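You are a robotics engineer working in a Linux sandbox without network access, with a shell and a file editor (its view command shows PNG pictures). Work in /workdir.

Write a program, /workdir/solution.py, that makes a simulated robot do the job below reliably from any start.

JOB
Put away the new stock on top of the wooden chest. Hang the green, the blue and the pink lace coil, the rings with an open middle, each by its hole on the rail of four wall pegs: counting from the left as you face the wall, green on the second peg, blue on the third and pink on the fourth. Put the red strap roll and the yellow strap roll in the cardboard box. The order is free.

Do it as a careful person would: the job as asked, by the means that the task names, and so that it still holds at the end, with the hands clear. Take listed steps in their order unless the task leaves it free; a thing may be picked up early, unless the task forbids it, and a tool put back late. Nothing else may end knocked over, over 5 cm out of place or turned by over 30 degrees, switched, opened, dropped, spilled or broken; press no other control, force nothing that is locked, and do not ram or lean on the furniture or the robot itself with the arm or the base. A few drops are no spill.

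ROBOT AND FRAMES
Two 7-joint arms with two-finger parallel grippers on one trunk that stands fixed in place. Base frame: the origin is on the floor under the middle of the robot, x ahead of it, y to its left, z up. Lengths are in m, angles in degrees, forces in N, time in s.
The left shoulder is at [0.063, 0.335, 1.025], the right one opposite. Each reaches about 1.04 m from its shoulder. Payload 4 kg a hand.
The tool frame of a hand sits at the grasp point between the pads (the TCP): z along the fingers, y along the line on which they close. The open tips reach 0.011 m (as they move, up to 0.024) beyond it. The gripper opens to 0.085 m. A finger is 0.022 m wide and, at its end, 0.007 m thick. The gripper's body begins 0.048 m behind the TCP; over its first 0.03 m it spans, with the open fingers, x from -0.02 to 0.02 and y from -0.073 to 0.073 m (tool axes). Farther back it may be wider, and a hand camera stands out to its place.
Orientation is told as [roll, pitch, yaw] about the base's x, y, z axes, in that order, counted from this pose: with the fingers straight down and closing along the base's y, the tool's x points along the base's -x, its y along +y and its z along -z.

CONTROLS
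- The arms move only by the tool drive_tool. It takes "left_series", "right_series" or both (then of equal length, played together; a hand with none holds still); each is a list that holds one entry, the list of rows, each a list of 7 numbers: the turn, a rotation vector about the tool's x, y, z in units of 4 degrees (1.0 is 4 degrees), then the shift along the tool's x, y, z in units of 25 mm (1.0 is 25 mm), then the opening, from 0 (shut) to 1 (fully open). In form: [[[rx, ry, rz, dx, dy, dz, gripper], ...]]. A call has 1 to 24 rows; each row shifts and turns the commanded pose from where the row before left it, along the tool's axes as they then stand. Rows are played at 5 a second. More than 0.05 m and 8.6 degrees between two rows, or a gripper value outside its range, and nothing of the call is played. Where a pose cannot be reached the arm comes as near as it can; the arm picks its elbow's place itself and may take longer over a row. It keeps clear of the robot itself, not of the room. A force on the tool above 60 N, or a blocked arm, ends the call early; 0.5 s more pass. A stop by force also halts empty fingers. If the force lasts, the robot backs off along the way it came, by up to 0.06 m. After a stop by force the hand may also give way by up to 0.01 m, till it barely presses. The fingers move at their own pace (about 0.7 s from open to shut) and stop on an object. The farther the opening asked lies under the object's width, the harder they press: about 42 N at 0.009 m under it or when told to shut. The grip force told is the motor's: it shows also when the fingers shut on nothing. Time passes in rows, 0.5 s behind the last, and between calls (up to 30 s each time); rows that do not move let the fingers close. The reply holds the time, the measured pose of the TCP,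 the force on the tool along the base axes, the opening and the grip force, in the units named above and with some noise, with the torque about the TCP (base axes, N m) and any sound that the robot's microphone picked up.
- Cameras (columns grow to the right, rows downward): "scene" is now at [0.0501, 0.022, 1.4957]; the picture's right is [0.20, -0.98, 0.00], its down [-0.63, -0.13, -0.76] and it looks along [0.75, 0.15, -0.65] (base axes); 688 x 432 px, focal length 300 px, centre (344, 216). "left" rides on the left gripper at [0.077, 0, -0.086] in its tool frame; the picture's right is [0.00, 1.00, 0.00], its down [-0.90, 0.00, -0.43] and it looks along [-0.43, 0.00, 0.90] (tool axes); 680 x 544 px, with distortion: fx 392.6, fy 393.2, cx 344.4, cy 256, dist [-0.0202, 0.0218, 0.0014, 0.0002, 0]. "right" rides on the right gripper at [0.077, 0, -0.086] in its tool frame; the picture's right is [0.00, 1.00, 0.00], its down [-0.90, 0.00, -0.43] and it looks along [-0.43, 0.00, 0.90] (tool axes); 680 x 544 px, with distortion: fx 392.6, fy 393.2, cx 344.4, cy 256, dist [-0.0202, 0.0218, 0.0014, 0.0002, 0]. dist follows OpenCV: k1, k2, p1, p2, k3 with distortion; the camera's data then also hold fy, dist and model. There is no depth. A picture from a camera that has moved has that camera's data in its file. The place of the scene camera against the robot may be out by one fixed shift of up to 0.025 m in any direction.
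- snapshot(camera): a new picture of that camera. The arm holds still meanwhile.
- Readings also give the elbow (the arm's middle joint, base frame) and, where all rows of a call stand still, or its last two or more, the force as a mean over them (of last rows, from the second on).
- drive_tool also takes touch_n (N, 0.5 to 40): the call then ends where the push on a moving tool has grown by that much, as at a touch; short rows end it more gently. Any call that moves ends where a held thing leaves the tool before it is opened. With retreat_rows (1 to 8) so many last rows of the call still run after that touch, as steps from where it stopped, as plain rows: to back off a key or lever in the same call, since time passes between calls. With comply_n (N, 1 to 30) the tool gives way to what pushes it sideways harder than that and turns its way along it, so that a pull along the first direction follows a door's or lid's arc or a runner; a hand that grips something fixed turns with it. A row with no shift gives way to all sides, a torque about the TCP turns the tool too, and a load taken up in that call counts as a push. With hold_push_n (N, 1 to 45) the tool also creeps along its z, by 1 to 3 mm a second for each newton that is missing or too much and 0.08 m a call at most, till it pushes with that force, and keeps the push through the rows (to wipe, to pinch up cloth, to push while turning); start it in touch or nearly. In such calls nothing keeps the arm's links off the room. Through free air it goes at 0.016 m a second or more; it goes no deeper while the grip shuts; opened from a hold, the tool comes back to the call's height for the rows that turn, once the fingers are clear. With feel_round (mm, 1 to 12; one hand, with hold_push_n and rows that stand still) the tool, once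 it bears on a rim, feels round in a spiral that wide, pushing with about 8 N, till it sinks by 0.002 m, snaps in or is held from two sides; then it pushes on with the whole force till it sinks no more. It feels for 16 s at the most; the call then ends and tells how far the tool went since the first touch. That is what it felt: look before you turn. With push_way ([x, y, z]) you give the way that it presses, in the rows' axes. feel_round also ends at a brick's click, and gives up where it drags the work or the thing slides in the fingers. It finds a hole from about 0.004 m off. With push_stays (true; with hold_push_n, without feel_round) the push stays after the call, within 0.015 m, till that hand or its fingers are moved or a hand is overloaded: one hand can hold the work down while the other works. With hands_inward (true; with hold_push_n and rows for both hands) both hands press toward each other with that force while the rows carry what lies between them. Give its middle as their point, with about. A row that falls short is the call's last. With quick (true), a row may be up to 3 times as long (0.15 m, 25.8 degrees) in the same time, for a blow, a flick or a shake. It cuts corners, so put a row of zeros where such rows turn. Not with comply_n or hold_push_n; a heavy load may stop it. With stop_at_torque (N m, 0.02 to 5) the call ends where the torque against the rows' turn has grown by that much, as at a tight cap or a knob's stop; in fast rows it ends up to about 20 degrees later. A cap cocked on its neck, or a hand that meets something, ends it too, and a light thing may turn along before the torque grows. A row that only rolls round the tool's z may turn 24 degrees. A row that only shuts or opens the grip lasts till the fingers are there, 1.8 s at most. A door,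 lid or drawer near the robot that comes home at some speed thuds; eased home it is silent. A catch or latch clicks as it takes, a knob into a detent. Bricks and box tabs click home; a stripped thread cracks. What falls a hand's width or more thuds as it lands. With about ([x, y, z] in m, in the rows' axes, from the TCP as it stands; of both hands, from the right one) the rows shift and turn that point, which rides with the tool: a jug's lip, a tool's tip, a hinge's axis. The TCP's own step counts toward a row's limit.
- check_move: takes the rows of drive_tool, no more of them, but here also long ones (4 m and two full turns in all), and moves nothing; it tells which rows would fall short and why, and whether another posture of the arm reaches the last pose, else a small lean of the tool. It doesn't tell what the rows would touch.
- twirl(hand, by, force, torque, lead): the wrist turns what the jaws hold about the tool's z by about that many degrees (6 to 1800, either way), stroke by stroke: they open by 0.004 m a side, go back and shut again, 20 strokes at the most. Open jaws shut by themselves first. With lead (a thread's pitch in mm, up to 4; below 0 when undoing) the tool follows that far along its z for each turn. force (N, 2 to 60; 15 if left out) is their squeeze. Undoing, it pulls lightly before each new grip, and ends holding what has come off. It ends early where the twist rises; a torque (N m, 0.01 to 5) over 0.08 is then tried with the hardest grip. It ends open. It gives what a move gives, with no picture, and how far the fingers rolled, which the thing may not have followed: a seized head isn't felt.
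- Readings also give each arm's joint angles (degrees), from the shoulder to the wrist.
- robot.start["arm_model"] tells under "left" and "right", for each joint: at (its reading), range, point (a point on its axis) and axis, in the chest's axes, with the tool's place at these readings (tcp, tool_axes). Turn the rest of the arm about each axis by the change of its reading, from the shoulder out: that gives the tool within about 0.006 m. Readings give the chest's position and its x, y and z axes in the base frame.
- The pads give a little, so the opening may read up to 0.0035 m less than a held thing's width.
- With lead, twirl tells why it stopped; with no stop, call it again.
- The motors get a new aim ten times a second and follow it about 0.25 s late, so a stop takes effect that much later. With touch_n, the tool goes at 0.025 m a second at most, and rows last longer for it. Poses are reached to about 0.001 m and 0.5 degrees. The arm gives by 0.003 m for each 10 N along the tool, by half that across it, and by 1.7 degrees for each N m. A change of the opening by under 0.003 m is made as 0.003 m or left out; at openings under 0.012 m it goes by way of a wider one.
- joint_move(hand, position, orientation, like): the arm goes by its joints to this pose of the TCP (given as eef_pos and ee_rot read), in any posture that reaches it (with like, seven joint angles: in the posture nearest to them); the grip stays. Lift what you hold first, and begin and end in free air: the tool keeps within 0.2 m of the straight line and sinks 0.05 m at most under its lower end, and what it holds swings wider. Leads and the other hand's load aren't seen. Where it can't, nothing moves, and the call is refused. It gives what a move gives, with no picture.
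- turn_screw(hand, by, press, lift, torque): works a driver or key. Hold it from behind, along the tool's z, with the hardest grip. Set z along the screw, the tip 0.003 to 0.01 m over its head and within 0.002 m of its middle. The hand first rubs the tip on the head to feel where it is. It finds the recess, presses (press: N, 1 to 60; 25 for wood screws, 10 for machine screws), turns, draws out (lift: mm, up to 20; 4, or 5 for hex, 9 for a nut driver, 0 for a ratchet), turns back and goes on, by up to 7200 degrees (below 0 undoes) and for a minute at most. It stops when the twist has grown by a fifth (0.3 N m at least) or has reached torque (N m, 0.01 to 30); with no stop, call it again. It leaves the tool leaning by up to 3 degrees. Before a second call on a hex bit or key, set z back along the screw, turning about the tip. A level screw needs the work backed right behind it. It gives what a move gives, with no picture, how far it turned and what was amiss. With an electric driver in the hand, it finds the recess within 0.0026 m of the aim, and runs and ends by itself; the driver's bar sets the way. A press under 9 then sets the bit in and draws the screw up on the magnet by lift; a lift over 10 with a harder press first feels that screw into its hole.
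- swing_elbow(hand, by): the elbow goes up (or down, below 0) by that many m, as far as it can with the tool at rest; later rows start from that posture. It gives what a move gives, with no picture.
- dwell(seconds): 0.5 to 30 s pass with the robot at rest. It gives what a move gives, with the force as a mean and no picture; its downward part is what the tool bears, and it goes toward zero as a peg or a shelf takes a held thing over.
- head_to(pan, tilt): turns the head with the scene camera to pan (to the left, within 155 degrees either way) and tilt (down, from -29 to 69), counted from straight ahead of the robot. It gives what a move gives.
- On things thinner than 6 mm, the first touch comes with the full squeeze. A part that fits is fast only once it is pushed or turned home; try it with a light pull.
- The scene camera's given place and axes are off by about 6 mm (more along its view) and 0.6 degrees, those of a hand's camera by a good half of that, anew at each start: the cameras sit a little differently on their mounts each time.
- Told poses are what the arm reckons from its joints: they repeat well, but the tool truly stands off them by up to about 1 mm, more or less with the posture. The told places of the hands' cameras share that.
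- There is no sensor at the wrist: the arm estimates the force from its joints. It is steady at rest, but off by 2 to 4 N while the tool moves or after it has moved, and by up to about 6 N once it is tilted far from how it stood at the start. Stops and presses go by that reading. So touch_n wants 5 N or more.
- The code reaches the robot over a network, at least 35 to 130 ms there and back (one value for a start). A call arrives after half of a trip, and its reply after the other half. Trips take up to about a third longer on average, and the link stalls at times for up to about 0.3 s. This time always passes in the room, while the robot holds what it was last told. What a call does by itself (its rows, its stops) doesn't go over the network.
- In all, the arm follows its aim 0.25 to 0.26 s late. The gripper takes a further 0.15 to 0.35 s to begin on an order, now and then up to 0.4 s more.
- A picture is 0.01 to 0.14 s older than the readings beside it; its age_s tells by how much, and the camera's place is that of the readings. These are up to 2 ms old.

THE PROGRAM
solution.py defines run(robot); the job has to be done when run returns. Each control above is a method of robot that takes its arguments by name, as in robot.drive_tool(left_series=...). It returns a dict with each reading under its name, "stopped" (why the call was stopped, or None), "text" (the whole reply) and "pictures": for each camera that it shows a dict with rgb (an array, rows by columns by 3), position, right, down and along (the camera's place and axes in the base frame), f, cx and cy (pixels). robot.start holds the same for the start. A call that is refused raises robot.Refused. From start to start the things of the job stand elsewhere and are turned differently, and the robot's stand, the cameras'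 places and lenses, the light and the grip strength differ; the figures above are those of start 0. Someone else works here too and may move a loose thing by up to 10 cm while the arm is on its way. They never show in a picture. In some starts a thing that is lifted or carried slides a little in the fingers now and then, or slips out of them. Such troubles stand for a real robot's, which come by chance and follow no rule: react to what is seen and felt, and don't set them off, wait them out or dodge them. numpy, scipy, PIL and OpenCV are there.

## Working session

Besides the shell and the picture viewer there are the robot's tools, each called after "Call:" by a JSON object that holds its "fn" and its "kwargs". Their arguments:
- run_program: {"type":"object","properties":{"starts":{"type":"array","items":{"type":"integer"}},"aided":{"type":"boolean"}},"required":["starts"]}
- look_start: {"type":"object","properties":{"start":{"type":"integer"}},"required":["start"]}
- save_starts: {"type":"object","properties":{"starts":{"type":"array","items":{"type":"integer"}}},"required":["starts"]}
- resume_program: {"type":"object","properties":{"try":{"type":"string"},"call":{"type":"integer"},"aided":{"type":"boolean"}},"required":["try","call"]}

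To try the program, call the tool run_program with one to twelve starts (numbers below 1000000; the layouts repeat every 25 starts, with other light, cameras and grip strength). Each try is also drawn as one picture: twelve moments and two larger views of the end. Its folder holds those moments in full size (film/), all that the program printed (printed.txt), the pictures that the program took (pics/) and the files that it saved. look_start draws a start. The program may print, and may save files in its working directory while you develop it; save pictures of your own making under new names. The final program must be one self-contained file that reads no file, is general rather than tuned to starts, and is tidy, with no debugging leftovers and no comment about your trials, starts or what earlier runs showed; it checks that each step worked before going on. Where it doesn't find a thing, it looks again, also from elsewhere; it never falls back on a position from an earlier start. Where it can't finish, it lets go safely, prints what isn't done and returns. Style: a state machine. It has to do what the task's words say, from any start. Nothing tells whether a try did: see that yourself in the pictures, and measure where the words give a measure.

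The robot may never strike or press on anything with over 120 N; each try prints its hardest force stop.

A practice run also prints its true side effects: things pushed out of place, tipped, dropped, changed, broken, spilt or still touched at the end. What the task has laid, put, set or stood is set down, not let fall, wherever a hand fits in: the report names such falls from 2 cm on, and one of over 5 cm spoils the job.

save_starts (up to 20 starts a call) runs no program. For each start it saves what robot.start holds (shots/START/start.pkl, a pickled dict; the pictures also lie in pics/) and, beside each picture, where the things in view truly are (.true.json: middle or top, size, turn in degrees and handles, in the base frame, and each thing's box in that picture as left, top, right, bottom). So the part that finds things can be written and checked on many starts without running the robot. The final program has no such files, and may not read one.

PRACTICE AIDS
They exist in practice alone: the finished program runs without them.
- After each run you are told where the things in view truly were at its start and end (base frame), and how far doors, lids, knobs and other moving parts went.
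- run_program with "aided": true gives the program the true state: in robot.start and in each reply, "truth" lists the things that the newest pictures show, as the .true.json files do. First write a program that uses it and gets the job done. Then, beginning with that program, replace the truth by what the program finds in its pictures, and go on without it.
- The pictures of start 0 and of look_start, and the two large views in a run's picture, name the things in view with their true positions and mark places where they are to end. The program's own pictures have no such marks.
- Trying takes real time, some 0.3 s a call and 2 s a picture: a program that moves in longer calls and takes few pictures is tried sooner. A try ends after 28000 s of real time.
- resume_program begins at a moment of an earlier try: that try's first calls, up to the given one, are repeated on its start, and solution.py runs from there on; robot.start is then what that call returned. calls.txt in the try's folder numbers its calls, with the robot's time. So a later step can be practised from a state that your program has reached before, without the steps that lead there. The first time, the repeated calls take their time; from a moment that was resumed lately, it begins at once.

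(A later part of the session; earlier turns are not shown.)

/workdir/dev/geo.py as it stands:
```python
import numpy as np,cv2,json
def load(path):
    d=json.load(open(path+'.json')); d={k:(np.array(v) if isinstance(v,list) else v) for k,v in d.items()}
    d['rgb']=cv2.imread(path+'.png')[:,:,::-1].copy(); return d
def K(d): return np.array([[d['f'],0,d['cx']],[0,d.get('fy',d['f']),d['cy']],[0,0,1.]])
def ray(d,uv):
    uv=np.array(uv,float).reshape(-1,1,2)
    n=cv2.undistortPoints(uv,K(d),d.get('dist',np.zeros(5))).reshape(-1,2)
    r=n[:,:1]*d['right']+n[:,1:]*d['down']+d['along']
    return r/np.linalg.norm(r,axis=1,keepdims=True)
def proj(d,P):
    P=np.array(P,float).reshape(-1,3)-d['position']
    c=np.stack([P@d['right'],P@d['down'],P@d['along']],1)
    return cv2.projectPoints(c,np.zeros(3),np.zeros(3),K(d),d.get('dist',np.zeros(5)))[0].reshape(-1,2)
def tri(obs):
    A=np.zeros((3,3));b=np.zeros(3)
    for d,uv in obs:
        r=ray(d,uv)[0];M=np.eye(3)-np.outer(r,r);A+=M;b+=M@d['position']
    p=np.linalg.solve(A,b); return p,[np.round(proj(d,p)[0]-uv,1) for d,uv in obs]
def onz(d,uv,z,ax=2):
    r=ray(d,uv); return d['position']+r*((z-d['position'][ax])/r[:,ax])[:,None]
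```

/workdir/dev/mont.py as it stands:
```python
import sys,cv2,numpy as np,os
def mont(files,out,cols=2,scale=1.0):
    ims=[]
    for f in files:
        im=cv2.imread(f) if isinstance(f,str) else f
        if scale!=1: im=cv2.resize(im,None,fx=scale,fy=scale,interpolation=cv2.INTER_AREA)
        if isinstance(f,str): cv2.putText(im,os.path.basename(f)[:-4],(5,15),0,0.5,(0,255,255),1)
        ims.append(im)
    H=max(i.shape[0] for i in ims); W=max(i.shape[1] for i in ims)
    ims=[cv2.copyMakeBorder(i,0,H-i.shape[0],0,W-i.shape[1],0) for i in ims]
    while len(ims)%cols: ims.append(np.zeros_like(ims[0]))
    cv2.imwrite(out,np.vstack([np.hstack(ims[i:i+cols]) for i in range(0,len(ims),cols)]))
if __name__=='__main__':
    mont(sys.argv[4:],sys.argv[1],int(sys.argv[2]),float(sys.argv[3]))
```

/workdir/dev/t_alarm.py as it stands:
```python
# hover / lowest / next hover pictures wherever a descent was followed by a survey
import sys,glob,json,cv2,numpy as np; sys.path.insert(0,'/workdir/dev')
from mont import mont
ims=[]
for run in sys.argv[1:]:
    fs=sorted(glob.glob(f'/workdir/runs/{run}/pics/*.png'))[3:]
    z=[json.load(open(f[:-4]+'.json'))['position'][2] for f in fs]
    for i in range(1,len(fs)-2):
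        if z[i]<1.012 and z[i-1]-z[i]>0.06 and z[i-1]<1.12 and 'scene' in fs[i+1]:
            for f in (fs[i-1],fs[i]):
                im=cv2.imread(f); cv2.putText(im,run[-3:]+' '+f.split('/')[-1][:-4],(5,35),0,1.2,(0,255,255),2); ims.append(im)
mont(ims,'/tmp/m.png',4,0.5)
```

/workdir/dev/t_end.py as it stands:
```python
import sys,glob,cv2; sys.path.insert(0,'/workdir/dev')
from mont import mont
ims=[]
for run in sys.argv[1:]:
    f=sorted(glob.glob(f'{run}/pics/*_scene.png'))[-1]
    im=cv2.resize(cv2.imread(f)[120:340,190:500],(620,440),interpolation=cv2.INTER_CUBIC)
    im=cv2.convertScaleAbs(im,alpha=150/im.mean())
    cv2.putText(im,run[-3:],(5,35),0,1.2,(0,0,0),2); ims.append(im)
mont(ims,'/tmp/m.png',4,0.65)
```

View /tmp/m.png

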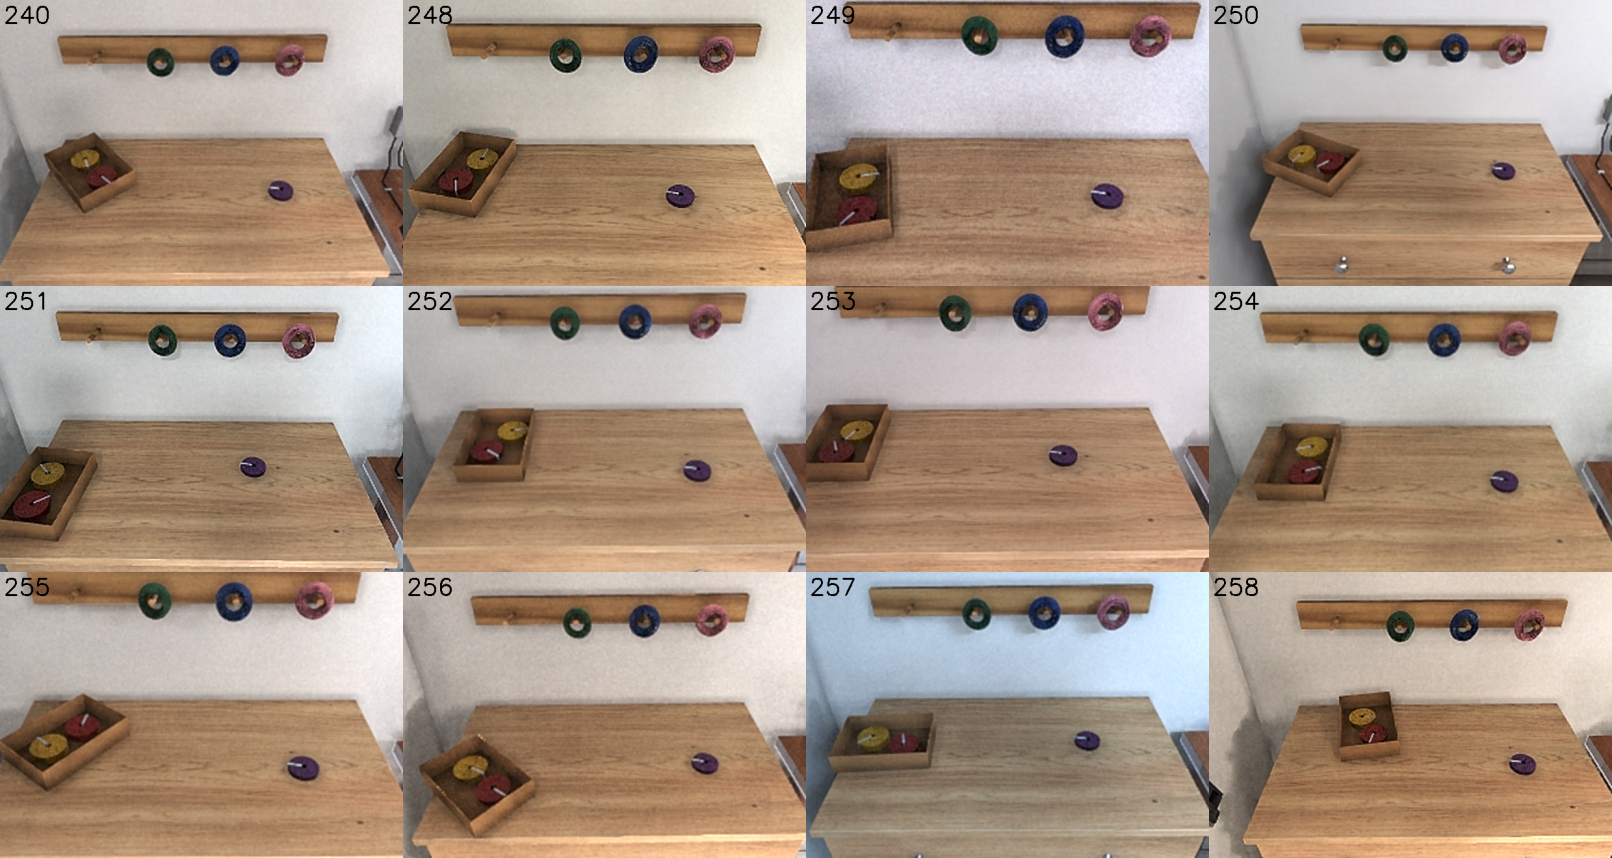

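```bash
cd /workdir; P=runs/043_start250/pics; python3 dev/mont.py /tmp/m.png 3 0.7 $P/149_right.png $P/156_right.png $P/161_scene.png $P/163_right.png $P/167_right.png $P/173_right.png; sed -n 116,134p runs/043_start250/calls.txt; cat $P/156_right.json
```

```text
116 240.9 s snapshot
117 246.4 s drive_tool
118 246.5 s snapshot
119 248.2 s drive_tool
120 248.2 s snapshot
121 252.9 s drive_tool
122 252.9 s snapshot
123 255.1 s drive_tool
124 256.6 s drive_tool
125 260.8 s drive_tool
126 262.6 s joint_move
127 263.5 s swing_elbow
128 263.5 s snapshot
129 265.1 s drive_tool
130 267.2 s drive_tool
131 271.2 s drive_tool
132 271.3 s snapshot
133 277.4 s drive_tool
134 277.4 s snapshot
{"position": [0.7658, -0.1207, 1.2503], "right": [0.005, -1.0, -0.0037], "down": [-0.5504, 0.0003, -0.8349], "along": [0.8348, 0.0063, -0.5504], "f": 392.6, "cx": 344.4, "cy": 256.0, "fy": 393.2, "dist": [-0.0202, 0.0218, 0.0014, 0.0002, 0], "model": "radial", "age_s": 0.051}
```

View /tmp/m.png

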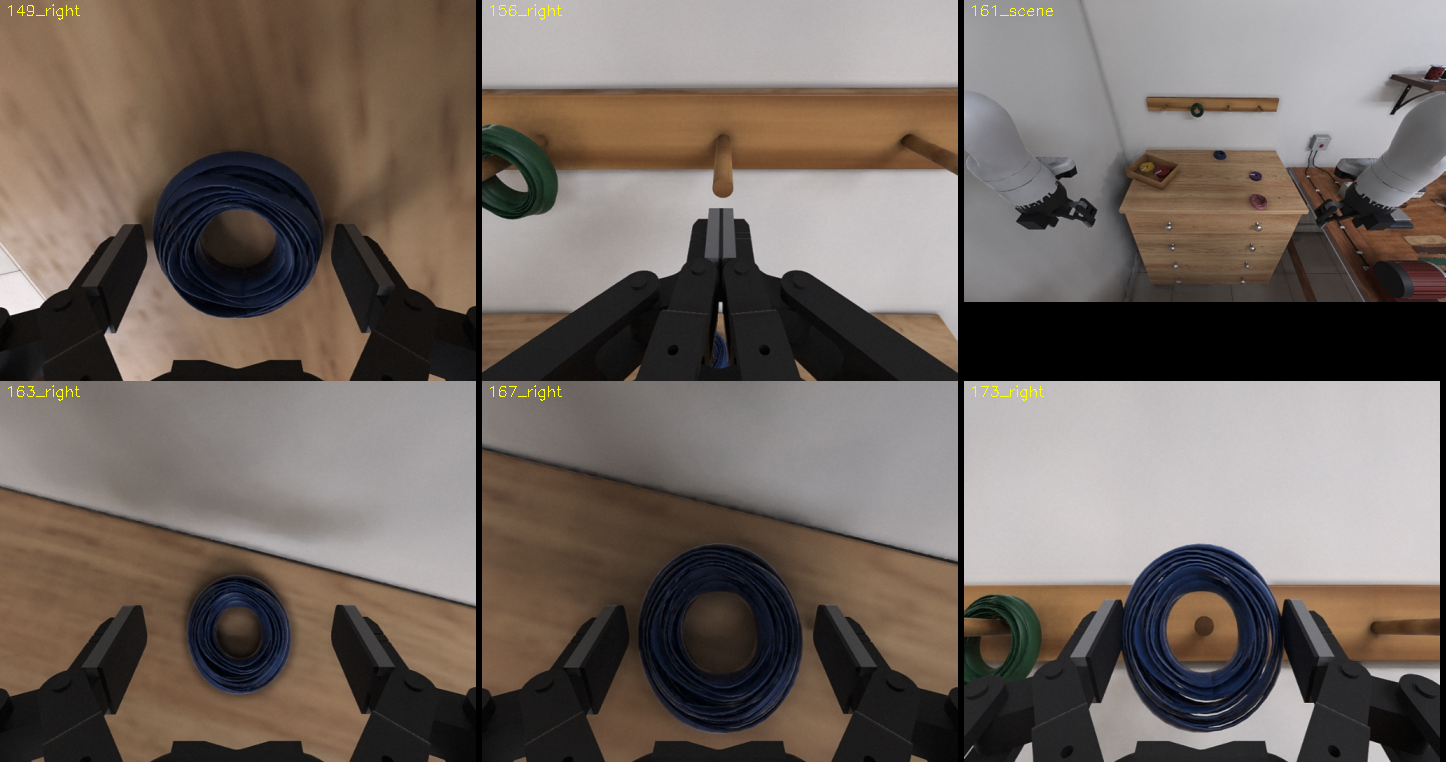

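Call:
{"fn": "run_program", "kwargs": {"starts": [259,260,261,262,263,264,265,266,267,268,269,270]}}

```text
start 259: the program ran to its end; ended at 274 s after 124 calls; force stops 0; side effects: none; picture: runs/044_start259/film.png
truly, at the start (base frame, m): lace coil middle [0.612, 0.008, 0.871], turned -173.0 degrees; third coil peg top [0.885, -0.07, 1.162], turned -90.0 degrees; lace coil middle [0.551, 0.1, 0.871], turned 3.0 degrees; second coil peg top [0.885, 0.09, 1.162], turned -90.0 degrees; lace coil middle [0.575, -0.247, 0.871], turned 155.0 degrees; fourth coil peg top [0.885, -0.23, 1.162], turned -90.0 degrees; wide strap roll middle [0.832, 0.113, 0.869], turned 6.0 degrees; order box middle [0.698, 0.336, 0.885], turned 15.0 degrees; wide strap roll middle [0.722, 0.129, 0.869], turned 78.0 degrees
truly, at the end (base frame, m): lace coil middle [0.882, -0.07, 1.145], turned -39.0 degrees; third coil peg top [0.885, -0.07, 1.162], turned -90.0 degrees; lace coil middle [0.876, 0.09, 1.144], turned 13.0 degrees; second coil peg top [0.885, 0.09, 1.162], turned -90.0 degrees; lace coil middle [0.887, -0.231, 1.143], turned 0.0 degrees; fourth coil peg top [0.885, -0.23, 1.162], turned -90.0 degrees; wide strap roll middle [0.655, 0.313, 0.873], turned -107.0 degrees; order box middle [0.698, 0.336, 0.885], turned 15.0 degrees; wide strap roll middle [0.739, 0.345, 0.873], turned 48.0 degrees; small spray bottle middle [0.05, -0.55, 0.872], turned 0.0 degrees
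truly, parts that move: top stock chest drawer slides from 0 (shut) to 343 (open) mm: 0 at the start, 0 to 0 on the way, 0 at the end; second stock chest drawer slides from 0 (shut) to 343 (open) mm: 0 at the start, 0 to 0 on the way, 0 at the end

start 260: the program ran to its end; ended at 269 s after 122 calls; force stops 0; side effects: none; picture: runs/044_start260/film.png
truly, at the start (base frame, m): lace coil middle [0.605, -0.054, 0.871], turned -171.0 degrees; third coil peg top [0.935, -0.07, 1.162], turned -90.0 degrees; lace coil middle [0.638, 0.195, 0.871], turned -160.0 degrees; second coil peg top [0.935, 0.09, 1.162], turned -90.0 degrees; lace coil middle [0.619, -0.191, 0.871], turned -34.0 degrees; fourth coil peg top [0.935, -0.23, 1.162], turned -90.0 degrees; wide strap roll middle [0.677, 0.336, 0.869], turned -77.0 degrees; order box middle [0.863, 0.306, 0.885], turned -8.0 degrees; wide strap roll middle [0.814, -0.012, 0.869], turned -98.0 degrees
truly, at the end (base frame, m): lace coil middle [0.932, -0.07, 1.145], turned -25.0 degrees; third coil peg top [0.935, -0.07, 1.162], turned -90.0 degrees; lace coil middle [0.93, 0.09, 1.145], turned 41.0 degrees; second coil peg top [0.935, 0.09, 1.162], turned -90.0 degrees; lace coil middle [0.931, -0.23, 1.144], turned 28.0 degrees; fourth coil peg top [0.935, -0.23, 1.162], turned -90.0 degrees; wide strap roll middle [0.827, 0.323, 0.873], turned -55.0 degrees; order box middle [0.863, 0.306, 0.885], turned -8.0 degrees; wide strap roll middle [0.907, 0.323, 0.873], turned -36.0 degrees
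truly, parts that move: top stock chest drawer slides from 0 (shut) to 343 (open) mm: 0 at the start, 0 to 0 on the way, 0 at the end; second stock chest drawer slides from 0 (shut) to 343 (open) mm: 0 at the start, 0 to 0 on the way, 0 at the end

start 261: the program ran to its end; ended at 301 s after 139 calls; force stops 0; side effects: none; picture: runs/044_start261/film.png
truly, at the start (base frame, m): lace coil middle [0.571, -0.01, 0.871], turned 102.0 degrees; third coil peg top [0.885, -0.07, 1.162], turned -90.0 degrees; lace coil middle [0.549, 0.182, 0.871], turned 110.0 degrees; second coil peg top [0.885, 0.09, 1.162], turned -90.0 degrees; lace coil middle [0.537, -0.185, 0.871], turned 88.0 degrees; fourth coil peg top [0.885, -0.23, 1.162], turned -90.0 degrees; wide strap roll middle [0.866, 0.029, 0.869], turned 4.0 degrees; order box middle [0.806, 0.327, 0.885], turned -155.0 degrees; wide strap roll middle [0.87, -0.098, 0.869], turned 145.0 degrees
truly, at the end (base frame, m): lace coil middle [0.884, -0.069, 1.143], turned 80.0 degrees; third coil peg top [0.885, -0.07, 1.162], turned -90.0 degrees; lace coil middle [0.881, 0.09, 1.145], turned 22.0 degrees; second coil peg top [0.885, 0.09, 1.162], turned -90.0 degrees; lace coil middle [0.894, -0.23, 1.142], turned 152.0 degrees; fourth coil peg top [0.885, -0.23, 1.162], turned -90.0 degrees; wide strap roll middle [0.78, 0.329, 0.873], turned 92.0 degrees; order box middle [0.806, 0.327, 0.885], turned -155.0 degrees; wide strap roll middle [0.865, 0.343, 0.873], turned 175.0 degrees; small spray bottle middle [0.05, -0.55, 0.872], turned 0.0 degrees
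truly, parts that move: top stock chest drawer slides from 0 (shut) to 343 (open) mm: 0 at the start, 0 to 0 on the way, 0 at the end; second stock chest drawer slides from 0 (shut) to 343 (open) mm: 0 at the start, 0 to 0 on the way, 0 at the end

start 262: the program ran to its end; ended at 277 s after 125 calls; force stops 0; side effects: none; picture: runs/044_start262/film.png
truly, at the start (base frame, m): lace coil middle [0.554, 0.015, 0.871], turned 150.0 degrees; third coil peg top [0.885, -0.07, 1.162], turned -90.0 degrees; lace coil middle [0.544, 0.148, 0.871], turned 128.0 degrees; second coil peg top [0.885, 0.09, 1.162], turned -90.0 degrees; lace coil middle [0.591, -0.105, 0.871], turned 153.0 degrees; fourth coil peg top [0.885, -0.23, 1.162], turned -90.0 degrees; wide strap roll middle [0.7, 0.168, 0.869], turned 56.0 degrees; order box middle [0.759, 0.351, 0.885], turned -179.0 degrees; wide strap roll middle [0.8, 0.001, 0.869], turned 127.0 degrees
truly, at the end (base frame, m): lace coil middle [0.88, -0.07, 1.146], turned -145.0 degrees; third coil peg top [0.885, -0.07, 1.162], turned -90.0 degrees; lace coil middle [0.881, 0.09, 1.145], turned 93.0 degrees; second coil peg top [0.885, 0.09, 1.162], turned -90.0 degrees; lace coil middle [0.882, -0.231, 1.144], turned 59.0 degrees; fourth coil peg top [0.885, -0.23, 1.162], turned -90.0 degrees; wide strap roll middle [0.73, 0.337, 0.873], turned 17.0 degrees; order box middle [0.759, 0.351, 0.885], turned -179.0 degrees; wide strap roll middle [0.809, 0.362, 0.873], turned -173.0 degrees; small spray bottle middle [0.05, -0.55, 0.872], turned 0.0 degrees
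truly, parts that move: top stock chest drawer slides from 0 (shut) to 343 (open) mm: 0 at the start, 0 to 0 on the way, 0 at the end; second stock chest drawer slides from 0 (shut) to 343 (open) mm: 0 at the start, 0 to 0 on the way, 0 at the end

start 263: the program ran to its end; ended at 300 s after 139 calls; force stops 0; side effects: none; picture: runs/044_start263/film.png
truly, at the start (base frame, m): lace coil middle [0.597, -0.063, 0.871], turned -131.0 degrees; third coil peg top [0.885, -0.07, 1.162], turned -90.0 degrees; lace coil middle [0.605, 0.106, 0.871], turned -100.0 degrees; second coil peg top [0.885, 0.09, 1.162], turned -90.0 degrees; lace coil middle [0.566, -0.243, 0.871], turned -35.0 degrees; fourth coil peg top [0.885, -0.23, 1.162], turned -90.0 degrees; wide strap roll middle [0.712, 0.027, 0.869], turned -98.0 degrees; order box middle [0.767, 0.279, 0.885], turned -24.0 degrees; wide strap roll middle [0.727, -0.316, 0.869], turned -39.0 degrees
truly, at the end (base frame, m): lace coil middle [0.881, -0.07, 1.145], turned -17.0 degrees; third coil peg top [0.885, -0.07, 1.162], turned -90.0 degrees; lace coil middle [0.877, 0.09, 1.143], turned 15.0 degrees; second coil peg top [0.885, 0.09, 1.162], turned -90.0 degrees; lace coil middle [0.887, -0.23, 1.143], turned 51.0 degrees; fourth coil peg top [0.885, -0.23, 1.162], turned -90.0 degrees; wide strap roll middle [0.738, 0.307, 0.873], turned -86.0 degrees; order box middle [0.767, 0.279, 0.885], turned -24.0 degrees; wide strap roll middle [0.818, 0.269, 0.873], turned 5.0 degrees; small spray bottle middle [0.05, -0.55, 0.872], turned 0.0 degrees; narrow strap roll middle [0.693, -0.21, 0.866], turned 78.0 degrees
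truly, parts that move: top stock chest drawer slides from 0 (shut) to 343 (open) mm: 0 at the start, 0 to 0 on the way, 0 at the end; second stock chest drawer slides from 0 (shut) to 343 (open) mm: 0 at the start, 0 to 0 on the way, 0 at the end; bench power switch turns from -14 (shut) to 14 (open) degrees: -14 at the start, -14 to -14 on the way, -14 at the end

start 264: the program ran to its end; ended at 344 s after 160 calls; force stops 0; side effects: none; picture: runs/044_start264/film.png
truly, at the start (base frame, m): lace coil middle [0.628, -0.053, 0.871], turned -7.0 degrees; third coil peg top [0.935, -0.12, 1.162], turned -90.0 degrees; lace coil middle [0.629, 0.071, 0.871], turned -93.0 degrees; second coil peg top [0.935, 0.04, 1.162], turned -90.0 degrees; lace coil middle [0.588, -0.223, 0.871], turned -144.0 degrees; wide strap roll middle [0.956, 0.033, 0.869], turned -45.0 degrees; order box middle [0.86, 0.195, 0.885], turned 8.0 degrees; wide strap roll middle [0.957, -0.252, 0.869], turned -103.0 degrees
truly, at the end (base frame, m): lace coil middle [0.934, -0.12, 1.143], turned 147.0 degrees; third coil peg top [0.935, -0.12, 1.162], turned -90.0 degrees; lace coil middle [0.928, 0.04, 1.143], turned 26.0 degrees; second coil peg top [0.935, 0.04, 1.162], turned -90.0 degrees; lace coil middle [0.938, -0.281, 1.143], turned -3.0 degrees; fourth coil peg top [0.935, -0.28, 1.162], turned -90.0 degrees; wide strap roll middle [0.835, 0.18, 0.873], turned -2.0 degrees; order box middle [0.86, 0.195, 0.885], turned 8.0 degrees; wide strap roll middle [0.914, 0.178, 0.873], turned -150.0 degrees; small spray bottle middle [0.1, -0.6, 0.872], turned 0.0 degrees
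truly, parts that move: top stock chest drawer slides from 0 (shut) to 343 (open) mm: 0 at the start, 0 to 0 on the way, 0 at the end; second stock chest drawer slides from 0 (shut) to 343 (open) mm: 0 at the start, 0 to 0 on the way, 0 at the end; bench power switch turns from -14 (shut) to 14 (open) degrees: -14 at the start, -14 to -14 on the way, -14 at the end

start 265: the program ran to its end; ended at 274 s after 130 calls; force stops 0; side effects: none; picture: runs/044_start265/film.png
truly, at the start (base frame, m): lace coil middle [0.514, -0.022, 0.871], turned -22.0 degrees; third coil peg top [0.835, -0.07, 1.162], turned -90.0 degrees; lace coil middle [0.52, 0.121, 0.871], turned 11.0 degrees; second coil peg top [0.835, 0.09, 1.162], turned -90.0 degrees; lace coil middle [0.5, -0.251, 0.871], turned 175.0 degrees; fourth coil peg top [0.835, -0.23, 1.162], turned -90.0 degrees; wide strap roll middle [0.816, 0.029, 0.869], turned -69.0 degrees; order box middle [0.734, 0.288, 0.885], turned -139.0 degrees; wide strap roll middle [0.655, -0.052, 0.869], turned -160.0 degrees
truly, at the end (base frame, m): lace coil middle [0.83, -0.069, 1.143], turned 82.0 degrees; third coil peg top [0.835, -0.07, 1.162], turned -90.0 degrees; lace coil middle [0.825, 0.09, 1.144], turned 27.0 degrees; second coil peg top [0.835, 0.09, 1.162], turned -90.0 degrees; lace coil middle [0.831, -0.231, 1.144], turned 40.0 degrees; fourth coil peg top [0.835, -0.23, 1.162], turned -90.0 degrees; wide strap roll middle [0.713, 0.252, 0.873], turned -136.0 degrees; order box middle [0.734, 0.288, 0.885], turned -139.0 degrees; wide strap roll middle [0.781, 0.313, 0.873], turned -152.0 degrees; narrow strap roll middle [0.668, -0.21, 0.866], turned 78.0 degrees
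truly, parts that move: top stock chest drawer slides from 0 (shut) to 343 (open) mm: 0 at the start, 0 to 0 on the way, 0 at the end; second stock chest drawer slides from 0 (shut) to 343 (open) mm: 0 at the start, 0 to 0 on the way, 0 at the end

start 266: the program ran to its end; ended at 285 s after 132 calls; force stops 0; side effects: none; picture: runs/044_start266/film.png
truly, at the start (base frame, m): lace coil middle [0.657, -0.03, 0.871], turned 178.0 degrees; third coil peg top [0.935, -0.07, 1.162], turned -90.0 degrees; lace coil middle [0.644, 0.1, 0.871], turned 168.0 degrees; second coil peg top [0.935, 0.09, 1.162], turned -90.0 degrees; lace coil middle [0.622, -0.18, 0.871], turned -87.0 degrees; fourth coil peg top [0.935, -0.23, 1.162], turned -90.0 degrees; wide strap roll middle [0.85, 0.099, 0.869], turned 70.0 degrees; order box middle [0.816, 0.29, 0.885], turned 97.0 degrees; wide strap roll middle [0.846, -0.092, 0.869], turned -125.0 degrees
truly, at the end (base frame, m): lace coil middle [0.927, -0.07, 1.146], turned 149.0 degrees; third coil peg top [0.935, -0.07, 1.162], turned -90.0 degrees; lace coil middle [0.925, 0.088, 1.147], turned -72.0 degrees; second coil peg top [0.935, 0.09, 1.162], turned -90.0 degrees; lace coil middle [0.936, -0.231, 1.143], turned 5.0 degrees; fourth coil peg top [0.935, -0.23, 1.162], turned -90.0 degrees; wide strap roll middle [0.832, 0.25, 0.873], turned 52.0 degrees; order box middle [0.816, 0.29, 0.885], turned 97.0 degrees; wide strap roll middle [0.834, 0.344, 0.873], turned -61.0 degrees
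truly, parts that move: top stock chest drawer slides from 0 (shut) to 343 (open) mm: 0 at the start, 0 to 0 on the way, 0 at the end; bench power switch turns from -14 (shut) to 14 (open) degrees: -14 at the start, -14 to -14 on the way, -14 at the end; second stock chest drawer slides from 0 (shut) to 343 (open) mm: 0 at the start, 0 to 0 on the way, 0 at the end
GRASP: the fingers met something on the way down

start 267: the program ran to its end; ended at 321 s after 141 calls; force stops 0; side effects: none; picture: runs/044_start267/film.png
truly, at the start (base frame, m): lace coil middle [0.612, -0.002, 0.871], turned -154.0 degrees; third coil peg top [0.885, -0.07, 1.162], turned -90.0 degrees; lace coil middle [0.585, 0.111, 0.871], turned -159.0 degrees; second coil peg top [0.885, 0.09, 1.162], turned -90.0 degrees; lace coil middle [0.61, -0.182, 0.871], turned -2.0 degrees; fourth coil peg top [0.885, -0.23, 1.162], turned -90.0 degrees; wide strap roll middle [0.834, -0.017, 0.869], turned 152.0 degrees; order box middle [0.768, 0.338, 0.885], turned 173.0 degrees; wide strap roll middle [0.851, -0.162, 0.869], turned 25.0 degrees
truly, at the end (base frame, m): lace coil middle [0.882, -0.07, 1.145], turned 152.0 degrees; third coil peg top [0.885, -0.07, 1.162], turned -90.0 degrees; lace coil middle [0.882, 0.09, 1.145], turned 124.0 degrees; second coil peg top [0.885, 0.09, 1.162], turned -90.0 degrees; lace coil middle [0.882, -0.23, 1.143], turned 83.0 degrees; fourth coil peg top [0.885, -0.23, 1.162], turned -90.0 degrees; wide strap roll middle [0.749, 0.361, 0.873], turned -100.0 degrees; order box middle [0.768, 0.338, 0.885], turned 173.0 degrees; wide strap roll middle [0.832, 0.342, 0.873], turned 85.0 degrees; small spray bottle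 middle [0.05, -0.55, 0.872], turned 0.0 degrees
truly, parts that move: top stock chest drawer slides from 0 (shut) to 343 (open) mm: 0 at the start, 0 to 0 on the way, 0 at the end; second stock chest drawer slides from 0 (shut) to 343 (open) mm: 0 at the start, 0 to 0 on the way, 0 at the end

start 268: the program ran to its end; ended at 298 s after 139 calls; force stops 0; side effects: none; picture: runs/044_start268/film.png
truly, at the start (base frame, m): lace coil middle [0.532, -0.085, 0.871], turned -164.0 degrees; third coil peg top [0.835, -0.07, 1.162], turned -90.0 degrees; lace coil middle [0.512, 0.171, 0.871], turned -121.0 degrees; second coil peg top [0.835, 0.09, 1.162], turned -90.0 degrees; lace coil middle [0.487, -0.235, 0.871], turned -143.0 degrees; wide strap roll middle [0.851, 0.133, 0.869], turned -99.0 degrees; order box middle [0.74, 0.33, 0.885], turned 0.0 degrees; wide strap roll middle [0.816, -0.006, 0.869], turned -87.0 degrees
truly, at the end (base frame, m): lace coil middle [0.826, -0.07, 1.146], turned -139.0 degrees; third coil peg top [0.835, -0.07, 1.162], turned -90.0 degrees; lace coil middle [0.83, 0.089, 1.147], turned -79.0 degrees; second coil peg top [0.835, 0.09, 1.162], turned -90.0 degrees; lace coil middle [0.83, -0.231, 1.144], turned -6.0 degrees; fourth coil peg top [0.835, -0.23, 1.162], turned -90.0 degrees; wide strap roll middle [0.722, 0.342, 0.873], turned 3.0 degrees; order box middle [0.74, 0.33, 0.885], turned 0.0 degrees; wide strap roll middle [0.8, 0.316, 0.873], turned -103.0 degrees
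truly, parts that move: top stock chest drawer slides from 0 (shut) to 343 (open) mm: 0 at the start, 0 to 0 on the way, 0 at the end; second stock chest drawer slides from 0 (shut) to 343 (open) mm: 0 at the start, 0 to 0 on the way, 0 at the end
GRASP: stopped in row 4 (left hand): the held thing left the tool; the commanded pose is now the measured one

start 269: the program ran to its end; ended at 342 s after 152 calls; force stops 0; side effects: none; picture: runs/044_start269/film.png
truly, at the start (base frame, m): lace coil middle [0.602, -0.014, 0.871], turned 97.0 degrees; third coil peg top [0.935, -0.07, 1.162], turned -90.0 degrees; lace coil middle [0.611, 0.149, 0.871], turned 96.0 degrees; second coil peg top [0.935, 0.09, 1.162], turned -90.0 degrees; lace coil middle [0.623, -0.218, 0.871], turned -125.0 degrees; fourth coil peg top [0.935, -0.23, 1.162], turned -90.0 degrees; wide strap roll middle [0.756, 0.002, 0.869], turned 157.0 degrees; order box middle [0.717, 0.303, 0.885], turned -168.0 degrees; wide strap roll middle [0.923, -0.083, 0.869], turned -160.0 degrees
truly, at the end (base frame, m): lace coil middle [0.934, -0.069, 1.143], turned 49.0 degrees; third coil peg top [0.935, -0.07, 1.162], turned -90.0 degrees; lace coil middle [0.93, 0.09, 1.146], turned 28.0 degrees; second coil peg top [0.935, 0.09, 1.162], turned -90.0 degrees; lace coil middle [0.937, -0.23, 1.144], turned -56.0 degrees; fourth coil peg top [0.935, -0.23, 1.162], turned -90.0 degrees; wide strap roll middle [0.677, 0.284, 0.873], turned 55.0 degrees; order box middle [0.717, 0.303, 0.885], turned -168.0 degrees; wide strap roll middle [0.769, 0.304, 0.873], turned -171.0 degrees; small spray bottle trigger middle [0.069, -0.55, 0.94], turned to -0.0 degrees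 (shut 0.0, open 20.0); small spray bottle middle [0.1, -0.55, 0.872], turned 0.0 degrees
truly, parts that move: top stock chest drawer slides from 0 (shut) to 343 (open) mm: 0 at the start, 0 to 0 on the way, 0 at the end; second stock chest drawer slides from 0 (shut) to 343 (open) mm: 0 at the start, 0 to 0 on the way, 0 at the end; small spray bottle trigger turns from 0 (shut) to 20 (open) degrees: -0 at the start, -0 to -0 on the way, -0 at the end
GRASP: stopped in row 4 (right hand): the held thing left the tool; the commanded pose is now the measured one

start 270: the program ran to its end; ended at 340 s after 152 calls; force stops 0; side effects: none; picture: runs/044_start270/film.png
truly, at the start (base frame, m): lace coil middle [0.635, -0.105, 0.871], turned 85.0 degrees; third coil peg top [0.935, -0.07, 1.162], turned -90.0 degrees; lace coil middle [0.617, 0.09, 0.871], turned -61.0 degrees; second coil peg top [0.935, 0.09, 1.162], turned -90.0 degrees; lace coil middle [0.584, -0.291, 0.871], turned 175.0 degrees; fourth coil peg top [0.935, -0.23, 1.162], turned -90.0 degrees; wide strap roll middle [0.866, 0.06, 0.869], turned -157.0 degrees; order box middle [0.722, 0.251, 0.885], turned 168.0 degrees; wide strap roll middle [0.905, -0.107, 0.869], turned 76.0 degrees
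truly, at the end (base frame, m): lace coil middle [0.93, -0.069, 1.143], turned 79.0 degrees; third coil peg top [0.935, -0.07, 1.162], turned -90.0 degrees; lace coil middle [0.924, 0.09, 1.144], turned 27.0 degrees; second coil peg top [0.935, 0.09, 1.162], turned -90.0 degrees; lace coil middle [0.93, -0.231, 1.144], turned 14.0 degrees; fourth coil peg top [0.935, -0.23, 1.162], turned -90.0 degrees; wide strap roll middle [0.767, 0.229, 0.873], turned 159.0 degrees; order box middle [0.722, 0.251, 0.885], turned 168.0 degrees; wide strap roll middle [0.685, 0.274, 0.873], turned -156.0 degrees; small spray bottle middle [0.1, -0.55, 0.872], turned 0.0 degrees
truly, parts that move: top stock chest drawer slides from 0 (shut) to 343 (open) mm: 0 at the start, 0 to 0 on the way, 0 at the end; second stock chest drawer slides from 0 (shut) to 343 (open) mm: 0 at the start, 0 to 0 on the way, 0 at the end
GRASP: the left arm fell short
RECOVER: the left arm fell short
```

```bash
cd /workdir; python3 dev/t_end.py runs/044_*; cp /tmp/m.png /tmp/ends.png; python3 dev/t_touch.py 044_start270 044_start266 043_start255; ls runs/044_start270/pics | grep png | tr '\n' ' '; sed -n 28,75p runs/044_start270/calls.txt | tr '\n' ';'
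```

```text
044_start270 /043_left.png {'red': (array([0.866, 0.061, 0.869]), array([0.876, 0.127, 0.869]), 66)}
044_start270 /075_left.png {}
044_start270 /118_left.png {'yellow': (array([0.685, 0.274, 0.874]), array([0.702, 0.278, 0.878]), 19)}
044_start266 /043_left.png {'red': (array([0.849, 0.099, 0.869]), array([0.818, 0.058, 0.869]), 52), 'yellow': (array([ 0.847, -0.09 ,  0.869]), array([ 0.846, -0.092,  0.869]), 2)}
044_start266 /072_left.png {}
043_start255 /061_left.png {}
043_start255 /089_left.png {'yellow': (array([0.716, 0.04 , 0.869]), array([ 0.716, -0.036,  0.869]), 77), 'blue': (array([ 0.604, -0.063,  0.87 ]), array([ 0.607, -0.064,  0.871]), 4)}
043_start255 /116_left.png {}
000_left.png 000_right.png 000_scene.png 004_left.png 009_right.png 013_scene.png 016_left.png 018_left.png 022_right.png 025_right.png 027_right.png 038_scene.png 041_left.png 043_left.png 052_scene.png 055_left.png 057_left.png 060_left.png 067_left.png 075_left.png 078_scene.png 080_right.png 083_right.png 085_right.png 090_right.png 099_scene.png 101_left.png 104_left.png 106_left.png 111_left.png 118_left.png 120_scene.png 122_left.png 124_left.png 127_left.png 132_left.png 135_left.png 143_scene.png 145_right.png 147_right.png 149_right.png 155_right.png 158_right.png 165_scene.png 167_right.png 169_right.png 171_right.png 176_right.png 178_right.png 185_scene.png 28 64.7 s drive_tool;29 64.7 s snapshot;30 71.2 s drive_tool;31 71.3 s snapshot;32 73.6 s drive_tool;33 73.7 s snapshot;34 78.0 s drive_tool;35 79.2 s drive_tool;36 80.6 s drive_tool;37 81.8 s drive_tool;38 83.0 s drive_tool;39 87.2 s drive_tool;40 87.3 s snapshot;41 94.7 s drive_tool;42 94.8 s snapshot;43 97.2 s drive_tool;44 97.3 s snapshot;45 101.9 s drive_tool;46 102.0 s snapshot;47 104.5 s drive_tool;48 105.9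 s drive_tool;49 108.3 s drive_tool;50 110.0 s joint_move;51 111.0 s drive_tool;52 111.1 s snapshot;53 115.7 s drive_tool;54 119.3 s drive_tool;55 121.7 s drive_tool;56 123.2 s drive_tool;57 125.0 s drive_tool;58 125.0 s snapshot;59 130.6 s drive_tool;60 130.7 s snapshot;61 136.9 s drive_tool;62 137.0 s snapshot;63 138.5 s drive_tool;64 138.6 s snapshot;65 142.9 s drive_tool;66 143.1 s snapshot;67 145.7 s drive_tool;68 147.2 s drive_tool;69 149.9 s drive_tool;70 150.0 s snapshot;71 154.8 s drive_tool;72 158.4 s drive_tool;73 160.7 s drive_tool;74 162.3 s drive_tool;75 164.4 s drive_tool;
```

View /tmp/ends.png

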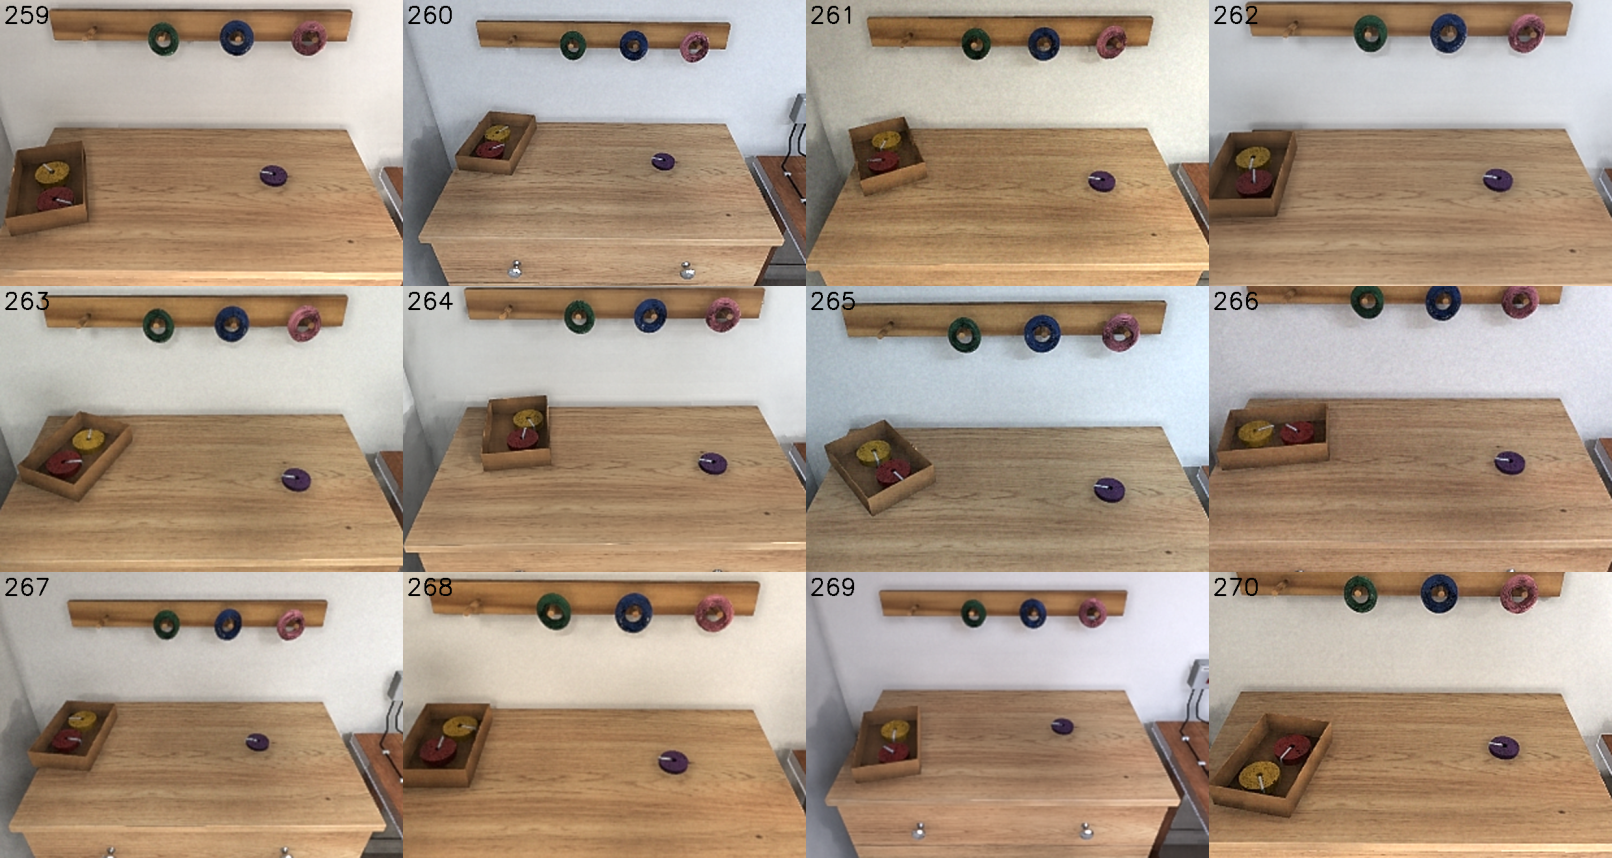

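View /tmp/m.png

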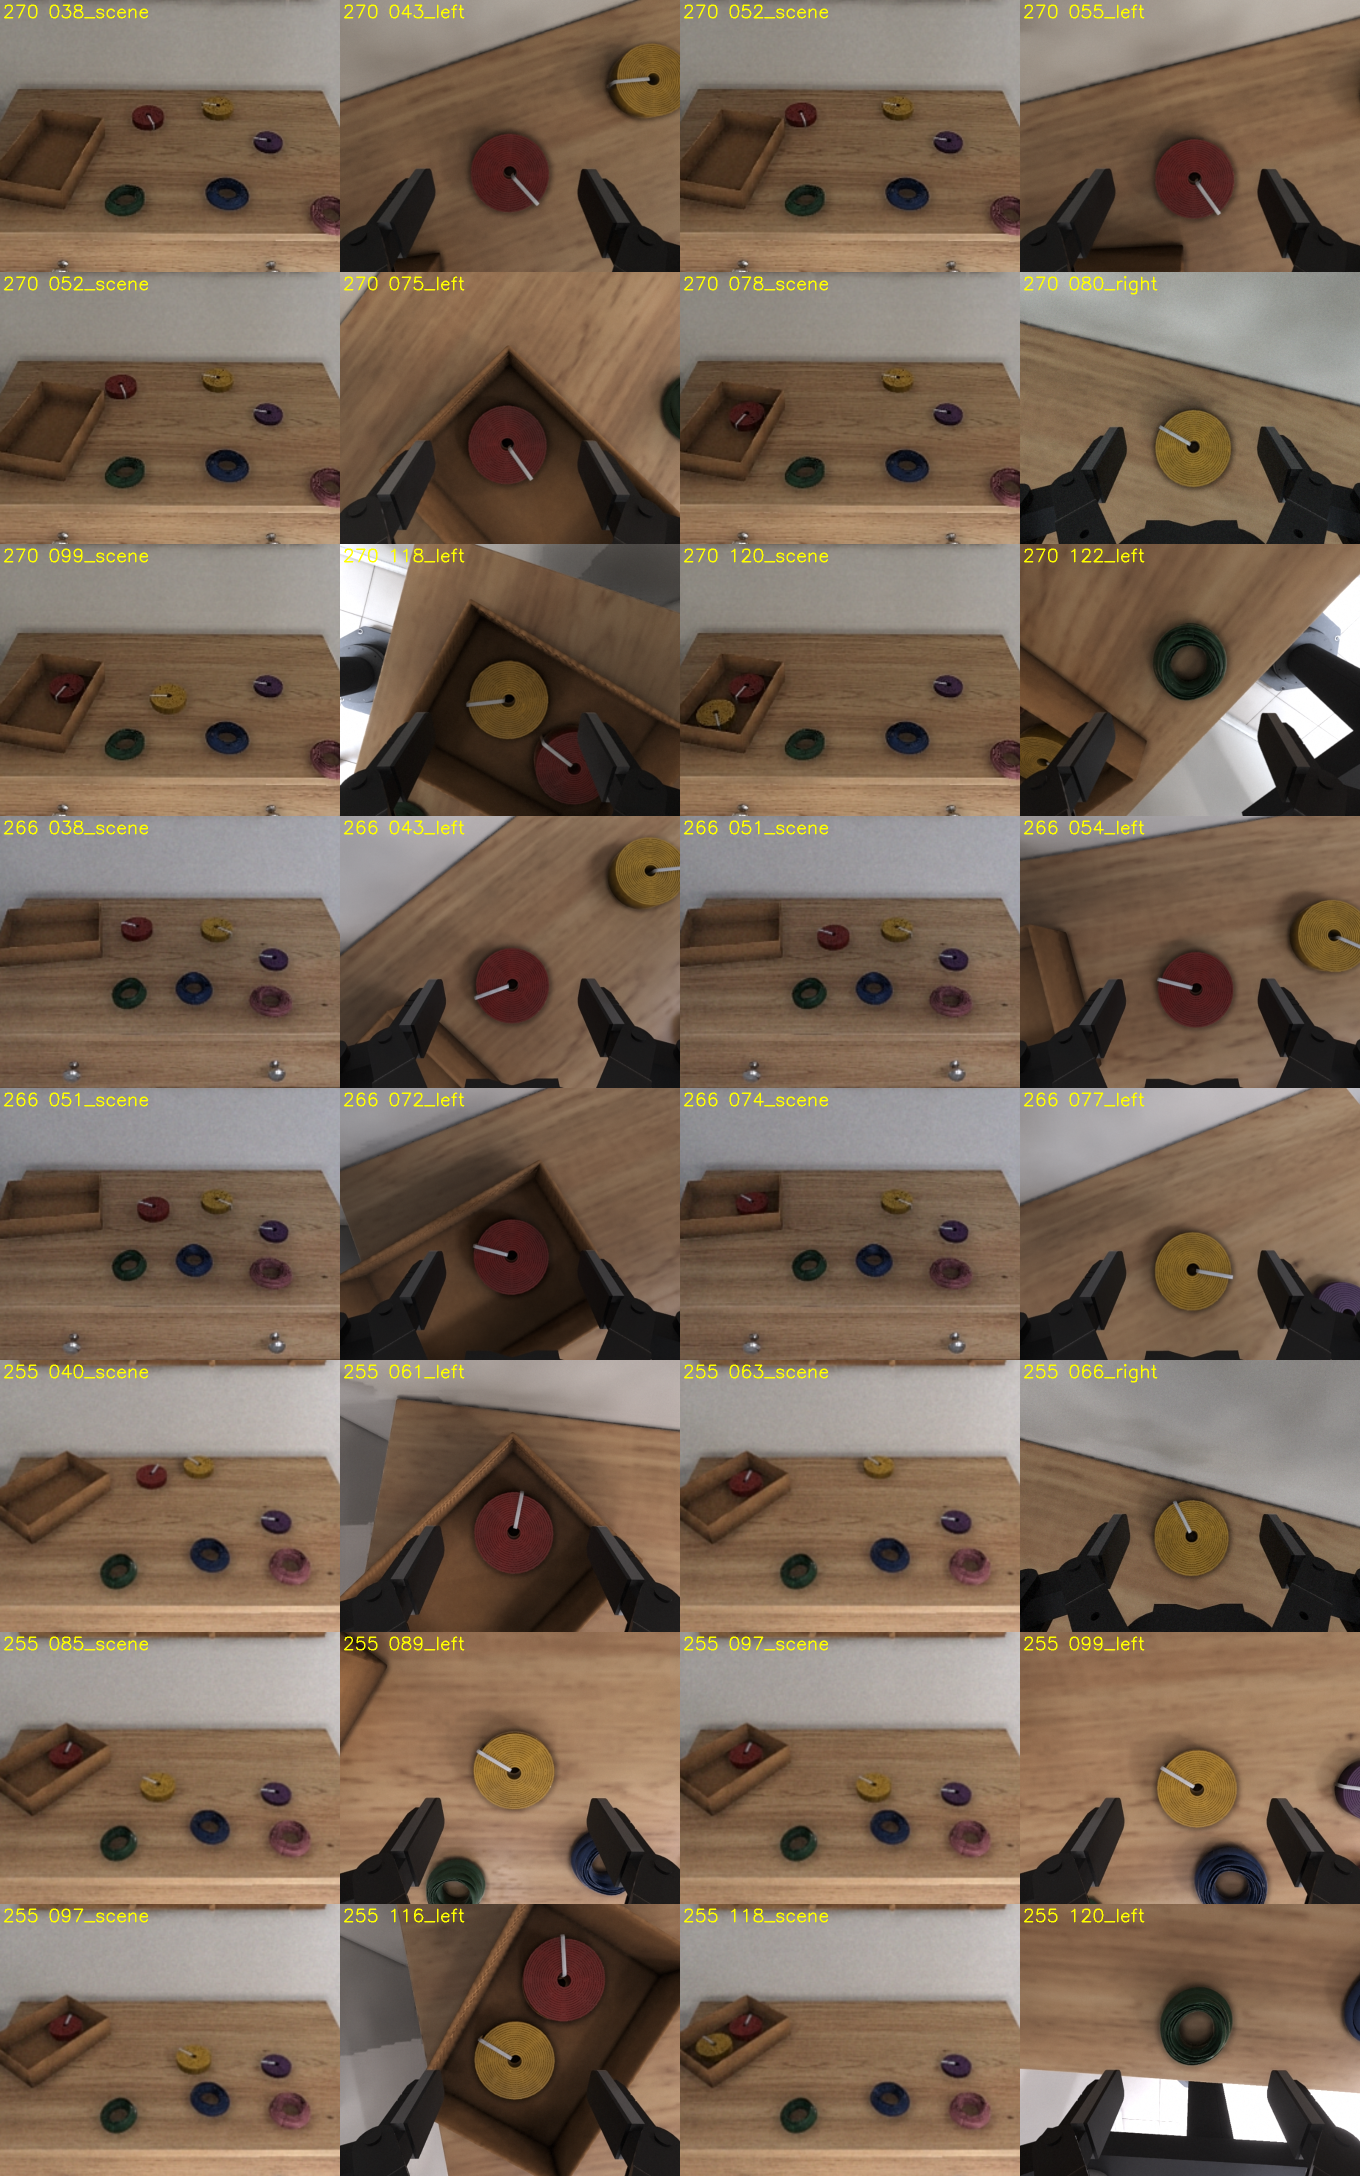

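```bash
cd /workdir; python3 dev/t_alarm.py 043_start256 043_start258; cmp solution.py runs/044_start270/solution.py && cmp solution.py runs/043_start240/solution.py && echo same-as-validated; grep -nE "open\(|truth|pickle|_log|start[0-9]|sleep" solution.py; grep -c . solution.py; awk 'length>100' solution.py | wc -l; cat runs/04[34]_*/printed.txt | cut -c1-60 | sort | uniq -c
```

```text
same-as-validated
964:    def open(self):
1465:        arm.open()
1539:        arm.open()
1648:        arm.open()
1677:        arm.open()
1422
0
      1 BOX: stopped in row 4 (left hand): the held thing left the t
      2 GRASP: stopped in row 4 (left hand): the held thing left the
      2 GRASP: stopped in row 4 (right hand): the held thing left th
      2 GRASP: the fingers met something on the way down
      1 GRASP: the left arm fell short
      1 GRASP: the red one has moved
      1 GRASP: the red one is not between the fingers as it should b
      1 HANG: the blue one is not between the fingers as it should b
      1 RECOVER: the left arm fell short
```

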